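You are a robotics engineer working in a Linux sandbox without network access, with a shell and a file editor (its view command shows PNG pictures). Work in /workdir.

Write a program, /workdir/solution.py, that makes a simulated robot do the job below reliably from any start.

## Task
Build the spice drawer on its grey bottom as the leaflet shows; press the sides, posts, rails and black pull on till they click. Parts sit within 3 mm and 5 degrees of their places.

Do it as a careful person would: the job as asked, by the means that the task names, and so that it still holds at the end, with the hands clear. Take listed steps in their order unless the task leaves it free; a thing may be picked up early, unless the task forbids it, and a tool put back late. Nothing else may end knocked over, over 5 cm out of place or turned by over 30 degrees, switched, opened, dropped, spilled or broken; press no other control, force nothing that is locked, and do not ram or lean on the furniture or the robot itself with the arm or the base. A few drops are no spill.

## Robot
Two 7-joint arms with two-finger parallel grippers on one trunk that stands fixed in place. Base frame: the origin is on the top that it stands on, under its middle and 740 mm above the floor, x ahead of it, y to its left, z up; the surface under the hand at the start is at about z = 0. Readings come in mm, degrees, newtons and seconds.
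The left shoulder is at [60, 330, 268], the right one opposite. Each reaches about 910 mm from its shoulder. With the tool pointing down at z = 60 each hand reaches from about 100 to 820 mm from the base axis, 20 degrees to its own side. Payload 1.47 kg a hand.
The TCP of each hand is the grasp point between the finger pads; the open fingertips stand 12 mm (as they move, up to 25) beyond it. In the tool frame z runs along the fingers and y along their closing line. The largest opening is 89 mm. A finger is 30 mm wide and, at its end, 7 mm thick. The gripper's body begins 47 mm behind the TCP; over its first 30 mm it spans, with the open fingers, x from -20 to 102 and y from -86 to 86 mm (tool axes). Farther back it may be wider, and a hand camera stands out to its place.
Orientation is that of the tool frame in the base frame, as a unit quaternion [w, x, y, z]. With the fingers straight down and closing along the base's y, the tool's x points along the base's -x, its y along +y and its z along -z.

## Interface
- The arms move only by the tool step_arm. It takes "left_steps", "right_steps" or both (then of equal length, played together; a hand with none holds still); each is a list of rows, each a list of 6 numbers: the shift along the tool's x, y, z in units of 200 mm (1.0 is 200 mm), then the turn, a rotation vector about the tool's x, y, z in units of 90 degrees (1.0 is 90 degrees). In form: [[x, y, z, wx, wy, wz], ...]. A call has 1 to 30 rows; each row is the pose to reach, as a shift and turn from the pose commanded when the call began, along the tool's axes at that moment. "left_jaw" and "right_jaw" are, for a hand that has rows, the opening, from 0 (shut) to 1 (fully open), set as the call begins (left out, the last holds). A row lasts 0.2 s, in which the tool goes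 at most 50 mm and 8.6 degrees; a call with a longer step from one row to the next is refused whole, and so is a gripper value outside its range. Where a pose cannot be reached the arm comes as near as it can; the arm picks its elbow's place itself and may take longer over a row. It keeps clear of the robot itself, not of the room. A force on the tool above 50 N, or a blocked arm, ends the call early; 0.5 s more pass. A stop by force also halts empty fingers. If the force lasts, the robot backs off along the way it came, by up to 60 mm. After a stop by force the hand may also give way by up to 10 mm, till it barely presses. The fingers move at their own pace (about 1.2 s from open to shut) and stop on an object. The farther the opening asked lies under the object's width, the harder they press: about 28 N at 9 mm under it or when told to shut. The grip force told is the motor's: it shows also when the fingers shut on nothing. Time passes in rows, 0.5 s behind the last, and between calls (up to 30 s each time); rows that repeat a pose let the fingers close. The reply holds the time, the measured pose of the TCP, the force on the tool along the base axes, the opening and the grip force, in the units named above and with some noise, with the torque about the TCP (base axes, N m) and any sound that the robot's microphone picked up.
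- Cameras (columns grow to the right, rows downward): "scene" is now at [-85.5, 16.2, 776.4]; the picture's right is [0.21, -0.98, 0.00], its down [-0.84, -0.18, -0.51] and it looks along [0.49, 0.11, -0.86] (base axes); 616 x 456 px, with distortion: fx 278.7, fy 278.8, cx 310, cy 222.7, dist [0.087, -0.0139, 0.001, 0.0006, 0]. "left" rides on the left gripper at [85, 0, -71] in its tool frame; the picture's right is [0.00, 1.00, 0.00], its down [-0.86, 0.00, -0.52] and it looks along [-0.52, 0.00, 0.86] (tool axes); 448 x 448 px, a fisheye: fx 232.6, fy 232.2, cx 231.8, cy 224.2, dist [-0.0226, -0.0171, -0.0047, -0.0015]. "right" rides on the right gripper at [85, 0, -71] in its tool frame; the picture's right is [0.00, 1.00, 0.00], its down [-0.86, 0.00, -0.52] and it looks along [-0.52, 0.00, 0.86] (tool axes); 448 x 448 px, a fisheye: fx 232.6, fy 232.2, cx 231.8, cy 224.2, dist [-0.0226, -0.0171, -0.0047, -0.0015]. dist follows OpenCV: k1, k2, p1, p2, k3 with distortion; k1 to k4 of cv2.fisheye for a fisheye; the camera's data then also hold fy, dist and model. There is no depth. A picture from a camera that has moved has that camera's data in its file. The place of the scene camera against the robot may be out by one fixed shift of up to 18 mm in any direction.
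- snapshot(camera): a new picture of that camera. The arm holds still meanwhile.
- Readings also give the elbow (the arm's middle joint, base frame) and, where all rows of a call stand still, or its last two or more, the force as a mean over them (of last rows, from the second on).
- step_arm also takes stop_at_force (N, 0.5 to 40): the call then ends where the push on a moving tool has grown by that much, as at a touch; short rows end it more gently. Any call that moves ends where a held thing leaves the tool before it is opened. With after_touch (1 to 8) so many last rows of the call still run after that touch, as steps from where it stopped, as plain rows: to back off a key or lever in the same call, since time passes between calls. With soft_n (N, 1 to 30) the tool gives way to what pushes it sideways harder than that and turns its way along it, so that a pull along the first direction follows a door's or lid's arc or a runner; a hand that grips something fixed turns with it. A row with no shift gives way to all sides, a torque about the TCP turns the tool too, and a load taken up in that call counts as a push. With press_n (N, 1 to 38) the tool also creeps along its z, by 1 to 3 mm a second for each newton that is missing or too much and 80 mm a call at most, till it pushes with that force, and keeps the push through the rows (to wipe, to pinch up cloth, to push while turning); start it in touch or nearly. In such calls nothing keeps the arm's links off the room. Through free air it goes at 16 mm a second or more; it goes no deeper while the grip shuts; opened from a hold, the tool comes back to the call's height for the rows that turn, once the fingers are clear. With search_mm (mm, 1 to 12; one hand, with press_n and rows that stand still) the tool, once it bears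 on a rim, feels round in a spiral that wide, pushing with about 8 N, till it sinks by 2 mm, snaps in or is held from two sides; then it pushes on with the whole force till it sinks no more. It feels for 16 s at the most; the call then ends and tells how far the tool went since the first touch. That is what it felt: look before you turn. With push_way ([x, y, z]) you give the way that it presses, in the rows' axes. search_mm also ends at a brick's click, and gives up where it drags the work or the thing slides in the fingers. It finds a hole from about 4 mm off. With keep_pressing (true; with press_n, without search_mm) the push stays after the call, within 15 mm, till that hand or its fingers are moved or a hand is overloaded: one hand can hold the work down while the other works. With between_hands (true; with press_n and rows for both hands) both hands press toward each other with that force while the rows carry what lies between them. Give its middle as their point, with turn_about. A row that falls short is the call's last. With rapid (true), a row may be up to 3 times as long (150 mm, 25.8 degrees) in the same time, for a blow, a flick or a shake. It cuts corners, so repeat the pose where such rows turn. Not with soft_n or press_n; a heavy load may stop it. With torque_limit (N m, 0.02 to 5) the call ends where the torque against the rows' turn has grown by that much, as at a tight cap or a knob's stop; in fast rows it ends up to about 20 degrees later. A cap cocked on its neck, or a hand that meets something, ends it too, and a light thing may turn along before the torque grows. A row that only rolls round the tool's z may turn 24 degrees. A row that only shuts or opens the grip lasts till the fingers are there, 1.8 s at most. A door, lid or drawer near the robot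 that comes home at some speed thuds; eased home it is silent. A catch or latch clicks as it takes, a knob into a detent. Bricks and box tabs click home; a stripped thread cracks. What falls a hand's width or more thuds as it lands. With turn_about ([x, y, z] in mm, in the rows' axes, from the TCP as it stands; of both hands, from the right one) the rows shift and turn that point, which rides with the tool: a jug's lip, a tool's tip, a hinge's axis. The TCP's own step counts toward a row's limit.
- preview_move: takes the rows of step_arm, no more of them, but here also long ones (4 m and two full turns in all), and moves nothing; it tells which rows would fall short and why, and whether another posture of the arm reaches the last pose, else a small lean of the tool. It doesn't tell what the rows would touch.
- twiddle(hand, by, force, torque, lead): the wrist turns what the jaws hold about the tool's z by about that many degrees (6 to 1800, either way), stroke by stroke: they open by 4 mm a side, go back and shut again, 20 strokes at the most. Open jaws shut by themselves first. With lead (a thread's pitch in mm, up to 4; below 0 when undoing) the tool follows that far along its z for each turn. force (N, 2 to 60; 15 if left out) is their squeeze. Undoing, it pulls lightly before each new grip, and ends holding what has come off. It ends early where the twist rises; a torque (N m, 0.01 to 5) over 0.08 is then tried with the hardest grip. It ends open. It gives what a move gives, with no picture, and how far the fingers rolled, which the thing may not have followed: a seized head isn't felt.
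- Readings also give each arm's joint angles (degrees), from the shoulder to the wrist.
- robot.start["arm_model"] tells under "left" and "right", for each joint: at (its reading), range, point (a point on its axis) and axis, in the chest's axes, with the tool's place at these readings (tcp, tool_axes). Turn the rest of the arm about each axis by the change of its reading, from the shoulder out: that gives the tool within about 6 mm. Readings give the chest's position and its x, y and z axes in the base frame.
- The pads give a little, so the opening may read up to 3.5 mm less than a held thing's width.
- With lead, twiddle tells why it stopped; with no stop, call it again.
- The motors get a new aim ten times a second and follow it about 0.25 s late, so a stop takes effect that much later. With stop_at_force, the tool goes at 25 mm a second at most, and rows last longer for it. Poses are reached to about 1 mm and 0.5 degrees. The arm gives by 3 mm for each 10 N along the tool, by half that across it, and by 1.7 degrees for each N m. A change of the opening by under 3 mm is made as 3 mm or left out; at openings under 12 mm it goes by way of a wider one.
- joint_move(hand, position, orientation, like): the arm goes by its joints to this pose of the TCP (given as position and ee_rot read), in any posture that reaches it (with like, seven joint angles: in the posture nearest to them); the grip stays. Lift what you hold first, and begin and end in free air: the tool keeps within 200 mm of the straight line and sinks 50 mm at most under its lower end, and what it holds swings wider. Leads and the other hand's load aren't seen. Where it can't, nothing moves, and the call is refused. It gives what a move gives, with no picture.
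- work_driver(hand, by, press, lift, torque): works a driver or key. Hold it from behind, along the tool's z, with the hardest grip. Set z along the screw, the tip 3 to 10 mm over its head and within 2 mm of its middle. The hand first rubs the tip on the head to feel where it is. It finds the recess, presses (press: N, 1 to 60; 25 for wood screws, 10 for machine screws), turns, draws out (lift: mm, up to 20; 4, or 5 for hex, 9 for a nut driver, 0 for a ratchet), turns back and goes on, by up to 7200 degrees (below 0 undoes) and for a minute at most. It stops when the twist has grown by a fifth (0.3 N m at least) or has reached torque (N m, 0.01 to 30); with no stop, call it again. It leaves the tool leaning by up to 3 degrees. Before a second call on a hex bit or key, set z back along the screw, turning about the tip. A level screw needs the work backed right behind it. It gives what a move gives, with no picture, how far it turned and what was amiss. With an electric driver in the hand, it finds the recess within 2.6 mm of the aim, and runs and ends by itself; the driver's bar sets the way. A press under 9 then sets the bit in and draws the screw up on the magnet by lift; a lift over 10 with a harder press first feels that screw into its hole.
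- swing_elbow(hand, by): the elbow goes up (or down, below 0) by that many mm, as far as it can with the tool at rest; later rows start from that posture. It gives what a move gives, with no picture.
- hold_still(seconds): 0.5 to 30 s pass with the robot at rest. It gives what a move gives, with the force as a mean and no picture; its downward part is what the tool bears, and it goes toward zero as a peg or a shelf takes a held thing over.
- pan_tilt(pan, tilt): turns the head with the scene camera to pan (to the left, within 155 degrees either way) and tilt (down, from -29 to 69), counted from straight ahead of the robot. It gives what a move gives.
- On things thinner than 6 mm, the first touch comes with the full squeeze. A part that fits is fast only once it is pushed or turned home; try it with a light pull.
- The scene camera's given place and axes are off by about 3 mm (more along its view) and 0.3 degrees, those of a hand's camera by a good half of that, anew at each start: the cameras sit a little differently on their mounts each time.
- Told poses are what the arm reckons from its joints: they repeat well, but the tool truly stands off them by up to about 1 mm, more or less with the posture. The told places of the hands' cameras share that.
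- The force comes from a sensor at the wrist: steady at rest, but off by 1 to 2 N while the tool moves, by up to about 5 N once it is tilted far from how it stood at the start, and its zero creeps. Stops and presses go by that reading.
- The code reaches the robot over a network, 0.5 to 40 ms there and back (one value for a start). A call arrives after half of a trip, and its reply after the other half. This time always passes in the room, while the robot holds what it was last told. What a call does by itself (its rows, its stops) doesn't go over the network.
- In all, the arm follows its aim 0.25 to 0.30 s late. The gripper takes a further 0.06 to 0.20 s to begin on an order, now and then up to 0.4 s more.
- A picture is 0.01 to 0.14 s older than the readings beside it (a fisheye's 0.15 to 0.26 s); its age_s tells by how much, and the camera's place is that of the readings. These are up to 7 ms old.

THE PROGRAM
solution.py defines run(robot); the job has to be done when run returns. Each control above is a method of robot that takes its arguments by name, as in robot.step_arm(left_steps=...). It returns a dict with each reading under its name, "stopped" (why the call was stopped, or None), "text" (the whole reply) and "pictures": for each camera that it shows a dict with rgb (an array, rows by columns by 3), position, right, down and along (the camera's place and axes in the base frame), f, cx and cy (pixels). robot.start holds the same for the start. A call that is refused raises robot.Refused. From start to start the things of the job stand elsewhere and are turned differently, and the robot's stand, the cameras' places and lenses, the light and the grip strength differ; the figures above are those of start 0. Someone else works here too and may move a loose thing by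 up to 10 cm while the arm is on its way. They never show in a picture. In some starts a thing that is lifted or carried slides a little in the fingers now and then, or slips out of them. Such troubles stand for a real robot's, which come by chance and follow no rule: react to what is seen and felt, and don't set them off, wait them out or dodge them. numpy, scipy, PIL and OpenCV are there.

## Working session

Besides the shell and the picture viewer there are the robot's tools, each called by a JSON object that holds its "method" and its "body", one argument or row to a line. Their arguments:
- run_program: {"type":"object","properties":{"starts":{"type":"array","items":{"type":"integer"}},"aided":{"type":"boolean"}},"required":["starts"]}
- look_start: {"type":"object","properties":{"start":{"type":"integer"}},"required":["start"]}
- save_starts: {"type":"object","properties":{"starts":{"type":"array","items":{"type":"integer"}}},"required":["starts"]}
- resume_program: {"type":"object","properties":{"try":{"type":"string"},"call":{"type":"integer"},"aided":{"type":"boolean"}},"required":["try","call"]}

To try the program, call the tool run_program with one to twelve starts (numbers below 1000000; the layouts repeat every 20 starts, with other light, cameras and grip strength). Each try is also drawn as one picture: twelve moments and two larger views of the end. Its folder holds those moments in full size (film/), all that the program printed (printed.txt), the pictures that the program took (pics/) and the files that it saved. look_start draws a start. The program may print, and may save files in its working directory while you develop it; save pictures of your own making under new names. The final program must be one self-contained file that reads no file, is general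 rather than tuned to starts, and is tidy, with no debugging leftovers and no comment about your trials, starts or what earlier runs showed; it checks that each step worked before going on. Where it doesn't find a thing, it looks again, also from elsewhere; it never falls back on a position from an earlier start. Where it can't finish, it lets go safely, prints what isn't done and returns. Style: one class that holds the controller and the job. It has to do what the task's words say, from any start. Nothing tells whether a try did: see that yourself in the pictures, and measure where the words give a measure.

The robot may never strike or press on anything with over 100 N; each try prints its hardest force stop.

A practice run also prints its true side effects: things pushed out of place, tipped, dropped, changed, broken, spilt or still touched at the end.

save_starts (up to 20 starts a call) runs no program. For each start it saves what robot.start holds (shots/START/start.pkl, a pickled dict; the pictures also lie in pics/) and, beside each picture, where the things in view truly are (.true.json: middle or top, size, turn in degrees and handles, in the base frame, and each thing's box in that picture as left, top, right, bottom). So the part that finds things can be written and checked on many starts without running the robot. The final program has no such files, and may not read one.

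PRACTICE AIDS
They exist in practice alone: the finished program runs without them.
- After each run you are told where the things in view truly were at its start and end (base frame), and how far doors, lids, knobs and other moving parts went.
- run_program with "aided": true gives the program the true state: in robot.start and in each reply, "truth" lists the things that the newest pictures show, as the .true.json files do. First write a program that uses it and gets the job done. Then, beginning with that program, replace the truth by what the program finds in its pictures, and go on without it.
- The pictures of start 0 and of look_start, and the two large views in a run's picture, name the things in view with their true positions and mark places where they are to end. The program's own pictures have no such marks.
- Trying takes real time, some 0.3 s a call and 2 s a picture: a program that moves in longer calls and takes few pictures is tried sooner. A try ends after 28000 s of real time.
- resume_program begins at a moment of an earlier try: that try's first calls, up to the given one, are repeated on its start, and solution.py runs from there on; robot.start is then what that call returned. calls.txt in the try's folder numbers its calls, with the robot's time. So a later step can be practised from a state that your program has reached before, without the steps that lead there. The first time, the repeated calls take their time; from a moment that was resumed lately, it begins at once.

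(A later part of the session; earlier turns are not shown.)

```bash
cd /workdir; sed -n 420,820p dev/sol.py
```

```text
            hull = moved(T, self.hull)
            off = np.maximum(-self.relief.clearance(hull, -2), self.relief.clearance(hull, 4))
            score -= 0.1 * np.abs(score) * np.clip(off - 2 - width, 0, 9)
        return score

    def shake(self, T, stages):
        """Improves the poses, in stages of (blur, poses kept, rounds); returns them best first, with their scores."""
        core, half = self.form.core, self.form.half
        scale = np.r_[2.5, 1, 1, 57 / half[1:].max(), 57 / half[0], 57 / half[0]]
        for width, keep, rounds in stages:
            self.blur(width)
            score = self.merit(T, width)
            best = np.argsort(-score)[:keep]
            T, score = T[best], score[best]
            for _ in range(rounds):
                tries = np.tile(T, (1 + 1500 // len(T), 1, 1))
                steps = self.rng.normal(size=(len(tries), 6)) * scale * width * self.rng.uniform(0, 1.6, (len(tries), 1))
                steps *= self.rng.random(steps.shape) < 0.6
                tries = tries @ core @ poses(steps[:, :3], steps[:, 3:]) @ inv(core)
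                tries, scores = np.r_[T, tries], np.r_[score, self.merit(tries, width)]
                best = scores.reshape(-1, len(T)).argmax(0) * len(T) + np.arange(len(T))
                T, score = tries[best], scores[best]
        return T[np.argsort(-score)], np.sort(score)[::-1]

    def near(self, guesses, heading, stages=()):
        """The best pose near the guesses or their lookalikes, and the share of the part's edges that show.

        Where the pictures cannot tell, the part is taken to point along the heading.
        """
        T = np.concatenate([lookalikes(self.form, guess) for guess in guesses])
        T, score = self.shake(T, [(width, len(T), 10) for width in (*stages, 1.5, 1)])
        best = T[(score + 0.02 * np.abs(score) * (T[:, :3, 0] @ heading)).argmax()]
        total, count = self.evidence(best[None])
        return Record(pose=best, share=total[0] / (count[0] + 10) + self.CHANCE)

    def about(self, spots, heading):
        """Like near, for a part that rests on the relief somewhere about the spots."""
        count, rng = 40000, self.rng
        anyhow = rng.uniform(-1, 1, (count, 3)) * (180, 85 if self.form is POST else 20, 180)
        square = rng.integers(0, 4, (count, 3)) * (90, 0, 90) + rng.normal(size=(count, 3)) * (0, 0, 15)
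        T = poses(rng.choice(spots, count) + rng.normal(size=(count, 3)) * (60, 70, 0),
                  np.where(rng.random((count, 3)) < (0.4, 0.3, 0.4), anyhow, square)) @ inv(self.form.core)
        T[:, 2, 3] -= np.concatenate([self.relief.clearance(moved(some, self.hull), -2) for some in np.array_split(T, 20)])
        return self.near(self.shake(T, ((6, 2000, 6), (4, 700, 6), (2.5, 150, 8), (1.5, 30, 8)))[0][:4], heading)


def fingertips(opening):
    """How far the fingertips stand beyond the TCP."""
    return FINGERTIPS - 12.5 * (opening / FULL_OPENING) ** 2


def plan_grasp(part, place, relief, missed, rng):
    """The best of many random grasps across a part that lies at that place.

    A good one keeps clear of other things, goes deep, is square to the part, near its middle and upright,
    and is not one that has missed before. A post is taken by one end, to leave the other free.
    """
    form, count = part.shape, 6000
    core, half = form.core, form.half
    if form is FRONT and place[2, 1] < -0.6:
        core, half = pose(0, -18, -67), np.array([120, 9, 28])

    def sometimes(limit):
        return rng.uniform(-limit, limit, count) * (rng.random(count) < 0.6)

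    face, flip, lean = rng.integers(0, 4, count), rng.integers(0, 2, count), np.abs(sometimes(22))
    skew, offset = (rng.uniform(-45, 45, count), rng.uniform(13, 17, count)) if form is POST else (sometimes(25), sometimes(0.4 * half[0]))
    slant = np.radians(np.abs(skew)) * (form is not POST)
    across, along = half[1 + face % 2], half[2 - face % 2]
    width, spare, depth = 2 * (across * np.cos(slant) + along * np.sin(slant)), rng.uniform(4, 22, count), rng.uniform(3, 22, count)
    beyond = depth + across * np.sin(slant) - along * np.cos(slant) - fingertips(2 * across)
    X, Y, Z = np.eye(3)[:, None]
    square = poses(0, 180 * flip[:, None] * Z) @ poses(offset[:, None] * X, -lean[:, None] * Y) @ poses(beyond[:, None] * Z, np.zeros((count, 3)))
    T = place @ core @ poses(0, (90 * face + skew)[:, None] * X) @ square
    points = [moved(T, BODY)]
    for opening, side in itertools.product((width + spare, 2 * across + 2), (1, -1)):
        points.append(moved(T, (FINGER + np.c_[0 * opening, opening / 2, fingertips(opening)][:, None]) * (1, side, 1)))
    points = np.concatenate(points, 1)
    cost = sum(weight * np.clip(-relief.clearance(points, grown), 0, most) for grown, weight, most in ((0, 3, 12), (2, 1, 4), (4, 0.5, 4)))
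    cost += 16 * np.exp((4 * (form is POST) - depth) / 5) + 12 * np.exp(-spare / 6) + 10 * slant + lean / 8 + np.abs(offset) / 15 + flip
    cost += np.degrees(np.arccos(-T[:, 2, 2].clip(-1, 1))) ** 2 / 250
    cost += np.maximum(0, 232 - norm((T[:, :3, 3] - WRIST * T[:, :3, 2])[:, :2] - SHOULDER[part.hand], axis=1))
    cost += 999 * ((width + spare > FULL_OPENING) | (T[:, 2, 2] > -0.64) | (T[:, 0, 0] < -0.5))
    cost += sum(8 * np.exp(-norm(T[:, :3, 3] - M[:3, 3], axis=1) / 15 - norm(T[:, :3, :3] - M[:3, :3], axis=(1, 2))) for M in missed)
    best = cost.argmin()
    if cost[best] > 999:
        raise RuntimeError(f'the {part.name} lies so that it cannot be gripped')
    return Record(pose=T[best], opening=(width + spare)[best], width=2 * across[best], depth=depth[best], lean=lean[best],
                  grip=core @ pose(roll=90 * face[best]) @ square[best], cost=cost[best])


class DrawerBuilder:
    """Drives the two arms and builds the drawer. A step that cannot be done raises RuntimeError."""

    def __init__(self, robot):
        self.robot = robot
        self.reply = robot.start
        self.aim = {}
        self.mount = {hand: np.eye(4) for hand in SIGN}
        self.sightings = {hand: [] for hand in SIGN}
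        self.parts = leaflet()
        self.drawer = {}
        self.held = None
        self.rest = dict.fromkeys(SIGN, 0)
        self.heard = []
        self.rng = np.random.default_rng(0)

    # Moving

    def tool(self, hand):
        T = pose(*self.reply[f'{hand}_position'])
        T[:3, :3] = Rotation.from_quat(np.roll(self.reply[f'{hand}_ee_rot'], -1)).as_matrix()
        return T

    def settle(self, hand):
        """With the tool at rest in free air: takes its aim to be where it is, but for half of a small miss."""
        miss = figures(inv(self.aim[hand]) @ self.tool(hand))
        self.aim[hand] = self.aim[hand] @ pose(*miss - miss.clip(-USUAL_MISS, USUAL_MISS) / 2)

    def load(self, hand):
        """Force and torque on the tool, less what they were at rest."""
        force = self.reply.get(f'{hand}_mean force', self.reply[f'{hand}_force'])
        return np.r_[force, self.reply[f'{hand}_torque']] - self.rest[hand]

    def tare(self, hand):
        self.rest[hand] = self.rest[hand] + self.load(hand)

    def take(self, reply):
        self.reply = reply
        self.heard += re.findall('snap|pop', str(reply.get('heard', '')))

    def joints(self):
        """How many joints are closed: they snap as they close and pop as they spring open."""
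        return self.heard.count('snap') - self.heard.count('pop')

    def play(self, paths, jaws=None, **options):
        """Takes each hand along its poses; tells whether the way was gone to its end."""
        length = max(map(len, paths.values()))
        for start in range(0, length, 30):
            call = {f'{hand}_jaw': min(1.0, opening / FULL_OPENING) for hand, opening in (jaws or {}).items()}
            for hand, path in paths.items():
                rows = (path + path[-1:] * length)[start:min(start + 30, length)]
                steps = [inv(self.aim[hand]) @ T for T in rows]
                call[f'{hand}_steps'] = [np.r_[T[:3, 3] / 200, Rotation.from_matrix(T[:3, :3]).as_rotvec(degrees=True) / 90].tolist()
                                         for T in steps]
                self.aim[hand] = rows[-1]
            self.take(self.robot.step_arm(**call, **options))
            if self.reply['stopped']:
                self.aim.update({hand: self.tool(hand) for hand in paths})
                return False
        return 'out of reach' not in self.reply['text']

    def route(self, hand, *goals, step=49.0, turn=8.5, hold=0):
        ends = (self.aim[hand],) + goals
        return [T for A, B in zip(ends, goals) for T in line(A, B, step, turn)] + [ends[-1]] * hold

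    def go(self, hand, *goals, step=49.0, turn=8.5, hold=0, **options):
        return self.play({hand: self.route(hand, *goals, step=step, turn=turn, hold=hold)}, **options)

    def set_jaw(self, hand, opening):
        self.go(hand, hold=1, jaws={hand: opening})

    def unwind(self, hand, T):
        """Brings the arm to T in its plain posture, elbow up."""
        way = T[:2, 3] - SHOULDER[hand]
        azimuth = math.degrees(math.atan2(-SIGN[hand] * way[1], way[0]))
        roll = azimuth + SIGN[hand] * math.degrees(math.atan2(T[1, 0], T[0, 0]))
        self.swing(hand, T, [azimuth, -25, 0, 140, 0, 65, math.remainder(roll, 360)])

    def swing(self, hand, T, posture):
        self.take(self.robot.joint_move(hand=hand, position=T[:3, 3].tolist(), like=posture,
                                        orientation=np.roll(Rotation.from_matrix(T[:3, :3]).as_quat(), 1).tolist()))
        self.aim[hand] = self.tool(hand) if self.reply['stopped'] else T

    def parking(self, hand):
        middle = self.drawer[hand][1, 3] if self.drawer else 0
        return pose(340, SIGN[hand] * max(420, SIGN[hand] * middle + 380), 280) @ DOWN

    def way_home(self, hand):
        return self.route(hand, at_height(self.aim[hand], max(TRAVEL_HEIGHT, self.aim[hand][2, 3])), self.parking(hand))

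    def straighten(self, hand):
        """Undoes the twist that the upper arm gathers as it works."""
        if abs(self.reply[f'{hand}_joint angles'][2]) > 45:
            self.play({hand: self.way_home(hand)})
            self.unwind(hand, self.parking(hand))

    def travel(self, hand, T, opening=None, height=TRAVEL_HEIGHT):
        """Goes up to height, over and down to T, while the other hand gets out of the way."""
        other = OTHER[hand]
        if abs(self.aim[other][1, 3] - T[1, 3]) < 250 or self.aim[other][2, 3] < 100:
            self.play({other: self.way_home(other)})
        over = at_height(T, max(height, T[2, 3]))
        paths = {hand: self.route(hand, at_height(self.aim[hand], max(height, self.aim[hand][2, 3])), over, T, hold=2)}
        if norm(self.aim[other][:3, 3] - self.parking(other)[:3, 3]) > 30:
            paths[other] = self.way_home(other)
        if not self.play(paths, None if opening is None else {hand: opening}):
            if self.held and not self.holding(self.held):
                return
            self.unwind(hand, raised(over, 50))
            if not self.go(hand, T, hold=2):
                raise RuntimeError(f'the {hand} hand cannot get to its place')
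        self.settle(hand)

    # Seeing

    def look(self, hand):
        picture = self.robot.snapshot(camera=hand)['pictures'][hand]
        eye = pose(*picture['position'])
        eye[:3, :3] = Rotation.from_matrix(np.transpose([picture[k] for k in ('right', 'down', 'along')])).as_matrix()
        return Record(hand=hand, image=cv2.GaussianBlur(np.float32(picture['rgb']), (0, 0), 0.6), told=eye, eye=eye @ self.mount[hand],
                      focal=np.array([picture['f'], picture['fy']]), centre=np.array([picture['cx'], picture['cy']]),
                      lens=np.r_[picture['dist'][::-1], 1], tool=self.tool(hand), fingers=self.fingers(hand))

    def fingers(self, hand):
        """The hand's fingers, as a solid."""
        pad = self.reply[f'{hand}_width'] / 2
        boxes = [(-x, x, side * (pad + 0.3), side * y, z0, z1) for side in (1, -1)
                 for x, y, z0, z1 in ((17, pad + 10, -40, 26), (19, pad + 19, -47, 8), (21, 86, -60, -22))]
        return self.tool(hand), np.sort(np.reshape(boxes, (-1, 3, 2)))

    def solids(self, hand, but=None):
        """Where the parts are, as far as they can hide something."""
        def place(part):
            if part is self.held:
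                return self.tool(hand) @ inv(part.grip)
            return self.drawer[hand] @ part.seat if part.done else part.place

        return [(place(part), part.shape.boxes) for part in self.parts if part is not but]

    def find_bottom(self):
        for hand, x, y in (('left', 330, 100), ('right', 330, -130), ('left', 330, 330), ('left', 440, 60), ('right', 330, -360)):
            self.travel(hand, pose(x, y, 270) @ DOWN, FULL_OPENING)
            view = self.look(hand)
            fits = [fit(view, BOTTOM.strokes, T, (5, 5, 0, 0, 0, 2), (8, 8, 4, 0.3, 0.3, 3), [])
                    for T in sweep(view, BOTTOM, pose(x + 20, y, BOTTOM_TOP), 240, range(-30, 31, 3), 3.0)]
            best = max(fits, key=lambda f: f.score)
            if best.score > 0.82 and len(best.strokes) > 0.6 * len(BOTTOM.strokes):
                self.drawer = dict.fromkeys(SIGN, at_height(levelled(best.pose), BOTTOM_TOP))
                return
        raise RuntimeError('the grey bottom is not to be seen')

    def calibrate(self, hand):
        """Finds how the camera sits on the hand, by looking at the bottom from two heights and both ways round.

        The arms do not quite agree on where things are, so each keeps its own place of the drawer.
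        """
        drawer = self.drawer[hand]
        self.travel(hand, drawer @ pose(z=200) @ DOWN, FULL_OPENING)
        views = [self.look(hand)]
        low = drawer @ pose(z=120) @ DOWN
        for yaw in (-90, 90):
            self.go(hand, low, turned(low, yaw), turn=23, hold=2)
            views.append(self.look(hand))
        self.go(hand, low, turn=23)
        for reach in (7, 0):
            fits = [fit(view, BOTTOM.strokes, drawer, (reach, reach, reach / 2, 0, 0, 0), (5, 5, 4, 0.3, 0.3, 1), []) for view in views]
            self.sightings[hand] = [(view, f, drawer, False) for view, f in zip(views, fits) if f.score > 0.5]
            if len(self.sightings[hand]) < len(views):
                raise RuntimeError(f'the {hand} camera does not make out the bottom')
            drawer = drawer @ self.solve_mount(hand)
        self.drawer[hand] = drawer

    def solve_mount(self, hand):
        """Sets the camera's mount to what explains its sightings best; returns the bottom's shift that goes with it."""
        def misses(x):
            errors = [x[:6] * [0.3, 0.3, 0.3, 8, 8, 8], x[9:]]
            for view, f, T, in_hand in self.sightings[hand]:
                T = T @ (pose(x[9], 0, x[10]) if in_hand else pose(x[6], x[7], yaw=x[8]))
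                uv = project(view, moved(T, f.strokes[:, 3]), view.told @ pose(*x[:6]))
                errors.append(((uv - f.seen) * f.normal).sum(1) * np.sqrt(f.trust))
            return np.concatenate(errors)

        x = least_squares(misses, np.zeros(11), loss='soft_l1').x
        self.mount[hand] = pose(*x[:6])
        for view, *_ in self.sightings[hand]:
            view.eye = view.told @ self.mount[hand]
        return pose(x[6], x[7], yaw=x[8])

    def built(self, names=('',)):
        """The edges of the bottom and of the parts that are in, as far as their names match."""
        pieces = [('bottom', BOTTOM.strokes)] + [(p.name, moved(p.seat, p.shape.strokes)) for p in self.parts if p.done]
        return np.concatenate([strokes for name, strokes in pieces if any(n in name for n in names)])

    def see_drawer(self, view, part):
        """Measures the drawer anew, and most closely the parts that the given one goes into."""
        solids = self.solids(view.hand)
        whole = fit(view, self.built(), self.drawer[view.hand], (3, 3, 0, 0, 0, 0.6), (2, 2, 0.6, 0.05, 0.05, 0.4), solids)
        if whole.score < 0.5:
            return None
        self.drawer[view.hand] = at_height(levelled(whole.pose), BOTTOM_TOP)
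        close = fit(view, self.built(part.guides), whole.pose, [0] * 6, (0.4, 0.4, 0.1, 0, 0, 0.08), solids)
        return levelled((close if close.score > 0.5 else whole).pose @ part.seat)

    def calibrate_on(self, part):
        """A part between the pads shows where they are in the picture, which the bottom alone cannot."""
        view = self.look(part.hand)
        T = view.tool @ inv(part.grip)
        f = fit(view, part.shape.strokes, T, (2, 1.5, 0, 0, 0, 0), (1.5, 0.7, 0.3, 0, 0.1, 0.2), [(T, part.shape.boxes)])
        if f.score > 0.6:
            self.sightings[view.hand].append((view, f, T, True))
            self.solve_mount(view.hand)

    def locate(self, part):
        """Looks for a part in its rack, from a second side if need be; tells whether it is there."""
        fits, spin = [], part.shape is not POST
        for x, z, yaw in ((0 if spin else -60, 70, 8), (-25, 95, -12)):
            self.travel(part.hand, turned(pose(x, 0, z) @ part.home @ part.grip, yaw), part.width + 16)
            view = self.look(part.hand)
            fits.append(fit(view, part.shape.strokes, part.home, (5, 3, 0, 0, 0, spin), (3, 2, 0.5, 0, 0, spin),
                            self.solids(part.hand, part) + [(part.home, part.shape.boxes)]))
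            if fits[-1].score > 0.6:
                break
        best = max(fits, key=lambda f: f.score)
        if best.score > 0.45:
            part.home = part.place = levelled(best.pose)
        return best.score > 0.45

    # Handling

    def seat(self, part):
        return self.drawer[part.hand] @ part.seat

    def choose_grip(self, part):
        """The tool's pose on the part: upright, or leaning where the arm would else be folded too tightly."""
        def room(T):
            return norm((T[:3, 3] - WRIST * T[:3, 2])[:2] - SHOULDER[part.hand])

        grips = [pose(part.grasp[0], 0, part.grasp[1] + 0.26 * abs(lean), pitch=lean) @ DOWN for lean in (0, 8, -8, 15, -15)]
        return max(grips, key=lambda G: min(228, room(part.home @ G), room(self.seat(part) @ G)))

    def grip(self, part, place):
        """Brings the open fingers over the part at that place and shuts them; tells whether they have got it."""
        hand, T = part.hand, place @ part.grip
        if self.go(hand, T, step=5, stop_at_force=8):
            self.set_jaw(hand, 0)
        if not self.holding(part):
            self.set_jaw(hand, part.width + 16)
            self.go(hand, raised(T, 40))
            return False
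        slip = figures(inv(place) @ pose(*self.tool(hand)[:3, 3] - T[:3, 3]) @ place)
        self.held, part.grip = part, pose(slip[0], 0, slip[2]) @ part.grip
        return True

    def pick(self, part):
        """Takes the part out of its rack."""
        hand = part.hand
        self.straighten(hand)
        part.grip = self.choose_grip(part)
        if not self.locate(part):
            return False
        self.go(hand, raised(part.home @ part.grip, 27))
        if not self.grip(part, part.home):
            return False
        self.go(hand, raised(self.aim[hand], 16), step=8)
        if len(self.sightings[hand]) == 3 and self.holding(part):
            self.calibrate_on(part)
        return True

    def holding(self, part):
        return (2 if part.shape is POST else part.width - 2.5) < self.reply[f'{part.hand}_width'] < part.width + 2.5

    def safe_height(self, part):
        """The height at which the hand carries the part well clear of everything."""
        tops = [p.place[2, 3] for p in self.parts if p.done]
        return max(tops + [BOTTOM_TOP + 56]) + 35 - part.shape.boxes[:, 2].min() + part.grip[2, 3]

    def present(self, part, height):
        """Carries the part over its seat at that height and looks; returns the seat, or None if the part has slipped out."""
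        hand = part.hand
        aside = 20 if part.seat[1, 3] < -100 or part.shape is FRONT else -20
        for shift, rise, yaw in ((aside, 26, 6), (-aside / 2, 45, -8), (aside, 80, 12)):
            rise += part.gates[0].height + 8 * (part.shape is FRONT)
            self.travel(hand, turned(raised(self.seat(part) @ pose(y=shift) @ part.grip, rise), yaw), height=height)
            height = 0
            if not self.holding(part):
                return None
            seat = self.see_drawer(self.look(hand), part)
            if seat is not None:
                return seat
        raise RuntimeError('the drawer is not to be made out')

    def feel(self, part, seat, gate, ends):
        """Puts the two ends of the part's leading edge at these offsets from the gate; returns the forces on them."""
        hand = part.hand
        _, yaw, rise = np.degrees((ends[1] - ends[0]) / (2 * gate.half))
        edge = seat @ pose(*ends.mean(0) + (0, 0, gate.height + gate.edge), pitch=-rise, yaw=yaw)
        self.go(hand, edge @ pose(z=-gate.edge) @ part.grip)
        load = self.load(hand)
        torque = (1000 * load[3:] + np.cross(self.aim[hand][:3, 3] - edge[:3, 3], load[:3])) @ edge[:3, :3]
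        return load[:3] @ edge[:3, :3] / 2 + np.outer((-1, 1), (0, torque[2], -torque[1])) / (2 * gate.half)

    def note_bearing(self, part, seat, gate, x):
        """The part bears on the gate's rim at x. If it seems to be elsewhere, it has turned or slid in the pads."""
        point = moved(inv(seat) @ self.tool(part.hand) @ inv(part.grip), np.array([x, 0, gate.edge]))
        lever = x - part.grip[0, 3]
        share = (gate.height + gate.edge - point[2]) / (lever ** 2 + 50 ** 2)
        part.grip = part.grip @ pose(z=PAD_MIDDLE + share * 50 ** 2, pitch=-math.degrees(share * lever)) @ pose(z=-PAD_MIDDLE)

    def lower(self, part, seat, gate, ends, lead, creep=0):
        """Takes the lead ends 5 mm into the gate, rubbing them about on its rim for as long as they bear.
```

```bash
cd /workdir; sed -n 820,1232p dev/sol.py
```

```text
        """Takes the lead ends 5 mm into the gate, rubbing them about on its rim for as long as they bear.

        The part gives way to what guides it. With each rub it also creeps endwise, till it meets a wall.
        """
        give = np.array([0.25, 0.2 + gate.half / 300, 0.15 + gate.half / 200])
        start, rubs, step = ends.mean(0), iter(gate.rubs), 2.2
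        ends[lead, 1:] = start[1], -1.1
        while True:
            forces = self.feel(part, seat, gate, ends)
            _, across, up = forces[lead].sum(0)
            ends[:, 0] += give[0] * forces[:, 0].sum()
            ends[:, 1] += give[1] * (forces[:, 1] - forces[:, 1].clip(-0.25, 0.25))
            if up > max(0.7 / give[2], abs(across)):
                rub = next(rubs, None)
                if rub is None:
                    return False
                self.note_bearing(part, seat, gate, np.clip(forces[lead, 2] @ ENDS[lead] / up, -1, 1) * gate.half)
                ends[:, 0] = start[0] + rub[0] if rub[0] else np.clip(ends[:, 0] + creep, -3, 3)
                ends[lead, 1:], step = (start[1] + rub[1], -1.1), 1.1
            elif ends[lead[0], 2] > -4.5:
                ends[lead, 2] -= step
            else:
                return True

    def feel_through(self, part, seat, gate, first):
        """Works the part past a gate; returns the seat as it was felt, or None if the way in was not found.

        Between two walls, the first end goes in short of its wall and is then slid toward it to make room for the other.
        """
        outward = ENDS[first]
        ends = np.array([[-outward * gate.short, 0, 6.0]] * 2)
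        if not self.lower(part, seat, gate, ends, [first] if gate.short else [0, 1]):
            return None
        if gate.short:
            ends[:, 0] = outward * 0.1
            if not self.lower(part, seat, gate, ends, [1 - first], outward * 0.45):
                return None
            ends[:, 0] -= np.clip(ends[:, 0], *sorted((0, outward * 0.5)))
        return seat @ pose(*ends.mean(0)[:2], yaw=math.degrees(ENDS @ ends[:, 1] / (2 * gate.half)))

    def peck(self, part, seat, gate):
        """Presses the part down here and there till its chamfers find their way in; returns the seat as it was felt."""
        hand = part.hand
        for rub in gate.rubs:
            T = seat @ pose(*rub, gate.height) @ part.grip
            self.go(hand, raised(self.aim[hand], max(0, T[2, 3] + 1.5 - self.aim[hand][2, 3])), raised(T, 1.5))
            if norm(self.load(hand)[:3]) > 4 or not self.holding(part):
                break
            if self.press(hand, T, 10, reach=0.75 * gate.height) < -0.62 * gate.height:
                return pose(*(self.tool(hand) - seat @ part.grip)[:2, 3]) @ seat
        return None

    def sound(self, part, rim):
        """Lowers the part step by step to just over a rim. If it has slid down in the pads, it touches early."""
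        hand, T = part.hand, rim @ part.grip
        self.go(hand, raised(T, 21))
        self.go(hand, hold=1)
        self.settle(hand)
        self.tare(hand)
        for height in np.linspace(18, 3, 7):
            self.go(hand, raised(T, height))
            force = self.load(hand)[2]
            if force > 0.9:
                slid = self.tool(hand)[2, 3] - T[2, 3] + 0.2 * force
                part.grip = raised(part.grip, slid)
                self.go(hand, raised(T, slid + 4), hold=1)
                break
        self.settle(hand)
        self.tare(hand)

    def insert(self, part, seat, first):
        """Brings the part down to just over its seat; returns the seat as it was felt, or None if it does not go."""
        self.sound(part, seat @ pose(-3 * ENDS[first], 2.5 * (part.shape is FRONT), part.gates[0].height))
        if part.clicks:
            return self.peck(part, seat, part.gates[0])
        for gate, below in zip(part.gates, [g.height for g in part.gates[1:]] + [0]):
            seat = self.feel_through(part, seat, gate, first) if self.holding(part) else None
            if seat is None or not self.go(part.hand, raised(seat @ part.grip, below + 2.5), step=5, stop_at_force=7):
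                return None
        return seat

    def press(self, hand, T, limit, reach=16, slant=SLANTS[0], listen=False):
        """Presses down at T, harder and harder; returns the height over T that the tool got to, and ends pressing lightly.

        It stops at the force limit, at the reach, when the grip slips, or, if it listens, at a snap.
        The arm gives outward as it presses, so it is aimed inward by as much.
        """
        inward = SHOULDER[hand] - T[:2, 3]
        inward = inward * 0.19 / norm(inward) + slant / 6.7
        trim, force, depth, since = np.zeros(2), 0.0, -0.5, len(self.heard)
        while force < limit - 1 and (depth < reach or force > 3) and depth < reach + limit / 1.9 + 4:
            more = min(4 + force, 7, limit - force)
            depth += more / 1.9
            if not self.go(hand, pose(*inward * (force + more * min(1, 0.3 + force / 3)) + trim, -depth) @ T, step=1.9):
                break
            load = self.load(hand)
            slipping = force > 12 and load[2] < force + 0.2 * more - 0.5
            trim, force = trim + 0.08 * (load[:2] + slant * load[2]), max(load[2], 0.0)
            if slipping or listen and self.heard[since:][-1:] == ['snap']:
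                break
        height = self.tool(hand)[2, 3]
        if force > 5:
            self.go(hand, pose(*inward * 4 + trim / 2) @ at_height(T, height - 2), step=4)
        return height - T[2, 3]

    def push_home(self, part, force):
        """Presses a part on with the shut fingertips, which take more force than the grip does; tells whether it snapped.

        For as long as it springs open again, it is pressed at other spots and slants.
        """
        hand, since = part.hand, len(self.heard)
        lean = pose(*-part.grip[:3, 3]) @ part.grip
        tips = pose(z=FINGERTIPS + 15 * abs(lean[2, 0]) + 5) @ lean
        covered = any(p.done and p.shape is RAIL and p.guides == (part.name,) for p in self.parts)
        spots = [x for x in part.clicks if x > 120 or not covered]
        for x, slant in itertools.islice(zip(itertools.cycle(spots), itertools.cycle(SLANTS)), 8):
            T = part.place @ pose(x, 7 if part.shape is PULL else 0) @ tips
            near, latest = norm((self.aim[hand] - T)[:2, 3]) < 10, len(self.heard)
            self.travel(hand, raised(T, 4), 0, height=0 if near else BOTTOM_TOP + 135)
            self.tare(hand)
            self.press(hand, T, force, slant=slant, listen=True)
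            self.go(hand, raised(T, 6), hold=2)
            if self.heard[latest:][-1:] != ['pop'] or part.shape is RAIL or part.shape is PULL:
                break
        return 'snap' in self.heard[since:]

    def fasten(self):
        """Presses on again whatever has sprung open as the work went on; tells whether all joints are closed.

        The sides spring open most easily and are tried first. Each round presses harder and takes in more parts.
        """
        fastened = [part for part in self.parts if part.done and part.clicks]
        railed = [part.hand for part in fastened if part.shape is RAIL]
        sides = [part for part in fastened if 'bottom' in part.guides]
        posts = [part for part in fastened if part.shape is POST and part.hand not in railed]
        tops = [part for part in fastened if part.shape is RAIL or part.shape is PULL]
        for parts, force in ((sides, 14), (posts, 18), (sides, 20), (tops, 45), (sides, 14), (posts, 35), (sides, 32), (sides, 20)):
            for part in parts:
                if self.joints() < len(fastened):
                    self.push_home(part, force)
        return self.joints() >= len(fastened)

    def check(self, part):
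        """Looks whether the part sits where it belongs."""
        for rise, yaw in ((75, 8), (110, -10)):
            self.travel(part.hand, turned(raised(self.seat(part) @ part.grip, rise), yaw), part.width + 14, height=0)
            view = self.look(part.hand)
            seat = self.see_drawer(view, part)
            if seat is not None:
                f = fit(view, part.shape.strokes, seat, (2, 2, 0, 0, 0, 0), (1.5, 1.5, 1, 0, 0.5, 0.4), self.solids(part.hand))
                if f.score > 0.5 and norm(f.pose[:3, 3] - seat[:3, 3]) < 3:
                    return True
        return False

    def put_back(self, part):
        """Stands the held part in its rack again and lets go."""
        hand, rim = part.hand, min(12, part.gates[0].height)
        self.travel(hand, raised(part.home @ part.grip, rim + 50), height=self.safe_height(part) + 25)
        self.sound(part, part.home @ pose(0, 3.5, rim))
        self.peck(part, part.home, Gate(rim))
        self.go(hand, raised(part.home @ part.grip, -4), step=3, stop_at_force=6)
        self.let_go(part, part.home)

    def let_go(self, part, place):
        self.set_jaw(part.hand, part.width + 14)
        self.held, part.place = None, place
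        self.go(part.hand, raised(self.aim[part.hand], 40))

    def bring_in(self, part, first):
        """Takes the held part to its seat, presses it down and lets go; tells whether it got there."""
        hand = part.hand
        for first, height in ((first, self.safe_height(part)), (1 - first, 0)):
            seen = self.present(part, height) if self.holding(part) else None
            if seen is None:
                return False
            seat = self.insert(part, seen, first)
            if seat is not None:
                self.go(hand, raised(seat @ part.grip, 1.5))
                self.press(hand, raised(seat @ part.grip, 0.5), 18 if part.clicks else 5, listen='bottom' in part.guides)
                self.let_go(part, seat)
                return True
            jammed = self.reply['stopped']
            self.go(hand, at_height(self.aim[hand], (seen @ part.grip)[2, 3] + part.gates[0].height + 24), step=8)
            if jammed:
                break
        return False

    # Getting back a part that has slipped out

    def gripping(self, hand):
        return self.reply[f'{hand}_width'] > 2 and self.reply[f'{hand}_finger_force'] > 5

    def orbit(self, hand, spot):
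        """Views of what lies under a spot, from four sides."""
        way = spot[:2] - SHOULDER[hand]
        T = pose(*SHOULDER[hand] + way * max(1, 240 / norm(way)), spot[2]) @ DOWN
        self.travel(hand, T, 0)
        views = []
        for yaw in (-105, -35, 35, 105):
            self.go(hand, turned(T, yaw), turn=23, hold=2)
            views.append(self.look(hand))
        self.go(hand, T, turn=23)
        return views

    def hunt(self, part, heading):
        """Looks about for a part, and again from close by wherever it seems to lie; returns its pose and the relief."""
        hand, form, drawer = part.hand, part.shape, self.drawer[part.hand]
        last = self.tool(hand)[:2, 3]
        self.go(hand, at_height(self.aim[hand], max(200, self.aim[hand][2, 3])))
        solids = [(drawer, KIT)] + self.solids(hand, part)
        relief, views, spots = Relief(solids), [], []
        for xy in (last, part.home[:2, 3] + (60, 60 * SIGN[hand]), drawer[:2, 3], last - (110, 0), last + (130, 0), last + (0, 160 * SIGN[hand])):
            spots.append(np.r_[xy, 200])
            for closer in range(4):
                for view in self.orbit(hand, spots[-1]):
                    mark_edges(view, solids, [(drawer, LEAFLET)])
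                    views = views[-15:] + [view]
                found = Search(form, views, self.rng, relief).about(spots, heading)
                middle = (found.pose @ form.core)[:3, 3]
                if closer and norm(middle[:2] - spots[-1][:2]) < 30:
                    found = Search(form, views[-4 if form is POST else -8:], self.rng, relief).near([found.pose], heading)
                    if found.share > 0.45:
                        return found.pose, relief
                    break
                floor = middle[2] - relief.clearance(middle[None], 40)
                spots.append(np.r_[middle[:2], max(100, max(floor, middle[2]) + 2 * form.half[1:].max() + 50)])
        raise RuntimeError(f'the {part.name} is not to be found')

    def snatch(self, part, grasp):
        """Makes the grasp and lifts the part; tells whether the hand has got it."""
        hand, T = part.hand, grasp.pose
        self.travel(hand, T @ pose(z=-45), grasp.opening)
        if not self.go(hand, T, step=5, stop_at_force=5):
            self.go(hand, self.aim[hand] @ pose(z=fingertips(grasp.opening) - fingertips(grasp.width) - 0.5), hold=1)
        short = -(inv(T) @ self.tool(hand))[2, 3]
        part.grip = grasp.grip @ pose(z=-short)
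        if short < grasp.depth - 1:
            self.set_jaw(hand, 0)
            if self.gripping(hand) and self.reply[f'{hand}_width'] > grasp.width - 7:
                if self.go(hand, raised(self.aim[hand], 45), step=5, stop_at_force=20):
                    return self.gripping(hand)
            self.set_jaw(hand, grasp.opening)
        self.go(hand, self.aim[hand] @ pose(z=-45))
        return False

    def hang(self, part, station, lean):
        """Holds the part on end at the station, for the other hand to take from above; tells whether that has got it."""
        hand, other, form = part.hand, OTHER[part.hand], part.shape
        self.travel(hand, pose(380, 60 * SIGN[hand], 330) @ DOWN, height=330)
        if not self.gripping(hand):
            return False
        self.swing(hand, station @ pose(pitch=-lean), STATION_POSTURE)
        core = self.tool(hand) @ inv(part.grip) @ form.core
        top = core[:3, 3] + core[:3, 0] * np.sign(core[2, 0]) * form.half[0]
        yaw = 0 if form is POST else (SIGN[hand] * math.degrees(math.atan2(core[1, 2], core[0, 2])) + 45) % 180 - 45
        fingers = moved(self.tool(hand), np.array([-18, 0, FINGERTIPS]))
        T = pose(*top[:2], max(top[2] + 3, fingers[2] + FINGERTIPS), yaw=SIGN[hand] * yaw) @ DOWN
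        self.set_jaw(other, part.width + 40)
        self.unwind(other, raised(T, 50))
        if self.go(other, T, step=5, stop_at_force=6):
            self.set_jaw(other, 0)
        if not self.gripping(other):
            self.go(other, raised(T, 50), jaws={other: part.width + 40})
            self.unwind(other, self.parking(other))
            return False
        part.grip = inv(self.tool(hand) @ inv(part.grip)) @ self.tool(other)
        self.set_jaw(hand, FULL_OPENING)
        self.go(hand, self.aim[hand] @ pose(z=-90), station @ pose(-20, 0, -110))
        return self.gripping(other)

    def take_over(self, part, station):
        """Looks at the hanging part from all sides, has it turned top first and takes it in the usual grip."""
        hand, other, form = part.hand, OTHER[part.hand], part.shape
        hung = pose(*station[:3, 3] + (0, 0, form.half[0])) @ DOWN
        views = []
        self.go(other, turned(hung, 45 * SIGN[hand]))
        for yaw in (-70, 15, 100, 185):
            self.go(other, turned(hung, yaw * SIGN[hand]), turn=23, hold=2)
            view, (tool, fingers) = self.look(hand), self.fingers(other)
            view.eye, view.fingers = inv(tool) @ view.eye, (inv(tool) @ view.tool, view.fingers[1])
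            mark_edges(view, [(np.eye(4), fingers)])
            views.append(view)
        guess = inv(part.grip)
        found = Search(form, views, self.rng).near([guess] * 3, guess[:3, 0], (5, 3))
        if found.share < 0.4:
            return False
        part.grip = self.choose_grip(part) @ pose(yaw=180 * (found.pose[2, 0] < 0))
        T = station @ inv(found.pose @ part.grip)
        self.go(other, turned(hung, 45 * SIGN[hand]), turn=23)
        self.go(other, T, hold=2)
        self.go(hand, station @ pose(z=-45), jaws={hand: part.width + 24})
        if self.go(hand, station, step=5, stop_at_force=6):
            self.set_jaw(hand, 0)
        if not self.holding(part):
            self.go(hand, station @ pose(-20, 0, -110), jaws={hand: FULL_OPENING})
            return False
        self.set_jaw(other, part.width + 24)
        self.go(other, T @ pose(z=-50))
        self.unwind(other, self.parking(other))
        return True

    def rerack(self, part, lean):
        """Stands a part that is held anyhow in its rack, by way of the other hand.

        That hand keeps a post, which hangs upright in it, and stands it in a hole that both hands reach.
        """
        hand, other = part.hand, OTHER[part.hand]
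        station = pose(380, 0, 300, pitch=90, yaw=-90 * SIGN[hand])
        if not self.hang(part, station, lean):
            return False
        if part.shape is POST:
            self.unwind(hand, self.parking(hand))
            part.hand, part.home = other, self.drawer[other] @ SPARE_HOLE
            part.grip = pose(z=norm((inv(POST.core) @ part.grip)[:3, 3]) - POST.half[0]) @ DOWN
        elif any(self.take_over(part, station) for _ in range(2)):
            self.unwind(hand, pose(380, 60 * SIGN[hand], 330) @ DOWN)
            self.unwind(hand, at_height(part.home @ part.grip, 300))
        else:
            return False
        self.held = part
        self.put_back(part)
        self.go(part.hand, at_height(self.aim[part.hand], 250))
        self.unwind(part.hand, self.parking(part.hand))
        part.hand = hand
        return True

    def lay_down(self, hand):
        """Lowers whatever the hand holds onto the empty racks beside the drawer and lets go."""
        T = self.drawer[hand] @ pose(0, 260 * SIGN[hand], 290) @ DOWN
        self.unwind(hand, T)
        self.go(hand, at_height(T, 50), step=5, stop_at_force=4)
        self.set_jaw(hand, FULL_OPENING)
        self.go(hand, T)

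    def retrieve(self, part):
        """Finds a part that is not where it should be and stands it in its rack; tells if it is on its seat instead."""
        hand, form, missed = part.hand, part.shape, []
        heading = (self.tool(hand) @ inv(part.grip))[:3, 0]
        for _ in range(5):
            place, relief = self.hunt(part, heading)
            heading = place[:3, 0]
            standing = form is POST and abs(place[2, 2]) > 0.95
            if standing:
                place = pose(*(place @ POST.core)[:3, 3] + (0, 0, POST.half[0]))
            to_seat, to_rack = (min((figures(inv(goal) @ T) for T in lookalikes(form, place)), key=lambda q: norm(q[3:]))
                                for goal in (self.seat(part), part.home))
            if np.all(np.abs(to_seat) < (3, 3, 3, 6, 2, 2)):
                part.place = self.seat(part)
                return True
            if standing or np.all(np.abs(to_rack) < (25, 3, 2.5, 8, 1.5, 2)):
                part.home = part.place = place if standing else part.home @ pose(to_rack[0])
                return False
            grasp = plan_grasp(part, place, relief, missed, self.rng)
            missed.append(grasp.pose)
            if self.snatch(part, grasp) and self.rerack(part, grasp.lean):
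                return False
            for holder in filter(self.gripping, SIGN):
                self.lay_down(holder)
        raise RuntimeError(f'the {part.name} cannot be picked up')

    # The job

    def confirm(self, part, since):
        """Tells whether a part that was let go on its seat is in, and presses it home if it has yet to snap."""
        if part.clicks:
            return 'snap' in self.heard[since:] or any(self.push_home(part, 45) for _ in range(2))
        return self.check(part)

    def fit_part(self, part):
        for attempt in range(6):
            since = len(self.heard)
            if self.pick(part) and self.bring_in(part, 1 - attempt % 2) and self.confirm(part, since):
                break
            if self.held and self.holding(part):
                self.put_back(part)
            else:
                self.held = None
                if self.retrieve(part) and (not part.clicks or self.confirm(part, since)):
                    break
            self.fasten()
        else:
            raise RuntimeError(f'the {part.name} does not go in')
        part.done = True

    def build(self):
        for hand in SIGN:
            self.unwind(hand, self.parking(hand))
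        self.find_bottom()
        for hand in ('right', 'left'):
            self.calibrate(hand)
        for part in self.parts:
            part.home = part.place = self.drawer[part.hand] @ part.rack
        for part in self.parts:
            self.fit_part(part)
            if part.name in ('right side', 'post 4', 'pull'):
                self.fasten()
        if self.joints() < sum(bool(part.clicks) for part in self.parts):
            raise RuntimeError('a joint does not stay closed')

    def run(self):
        try:
            self.build()
        except (RuntimeError, self.robot.Refused) as trouble:
            print(f'Stopped: {trouble}.')
            if self.held:
                self.put_back(self.held)
        self.play({hand: self.way_home(hand) for hand in self.aim})
        missing = [part.name for part in self.parts if not part.done]
        print('Not done: ' + ', '.join(missing) if missing else 'The drawer is built.')


def run(robot):
    DrawerBuilder(robot).run()
```

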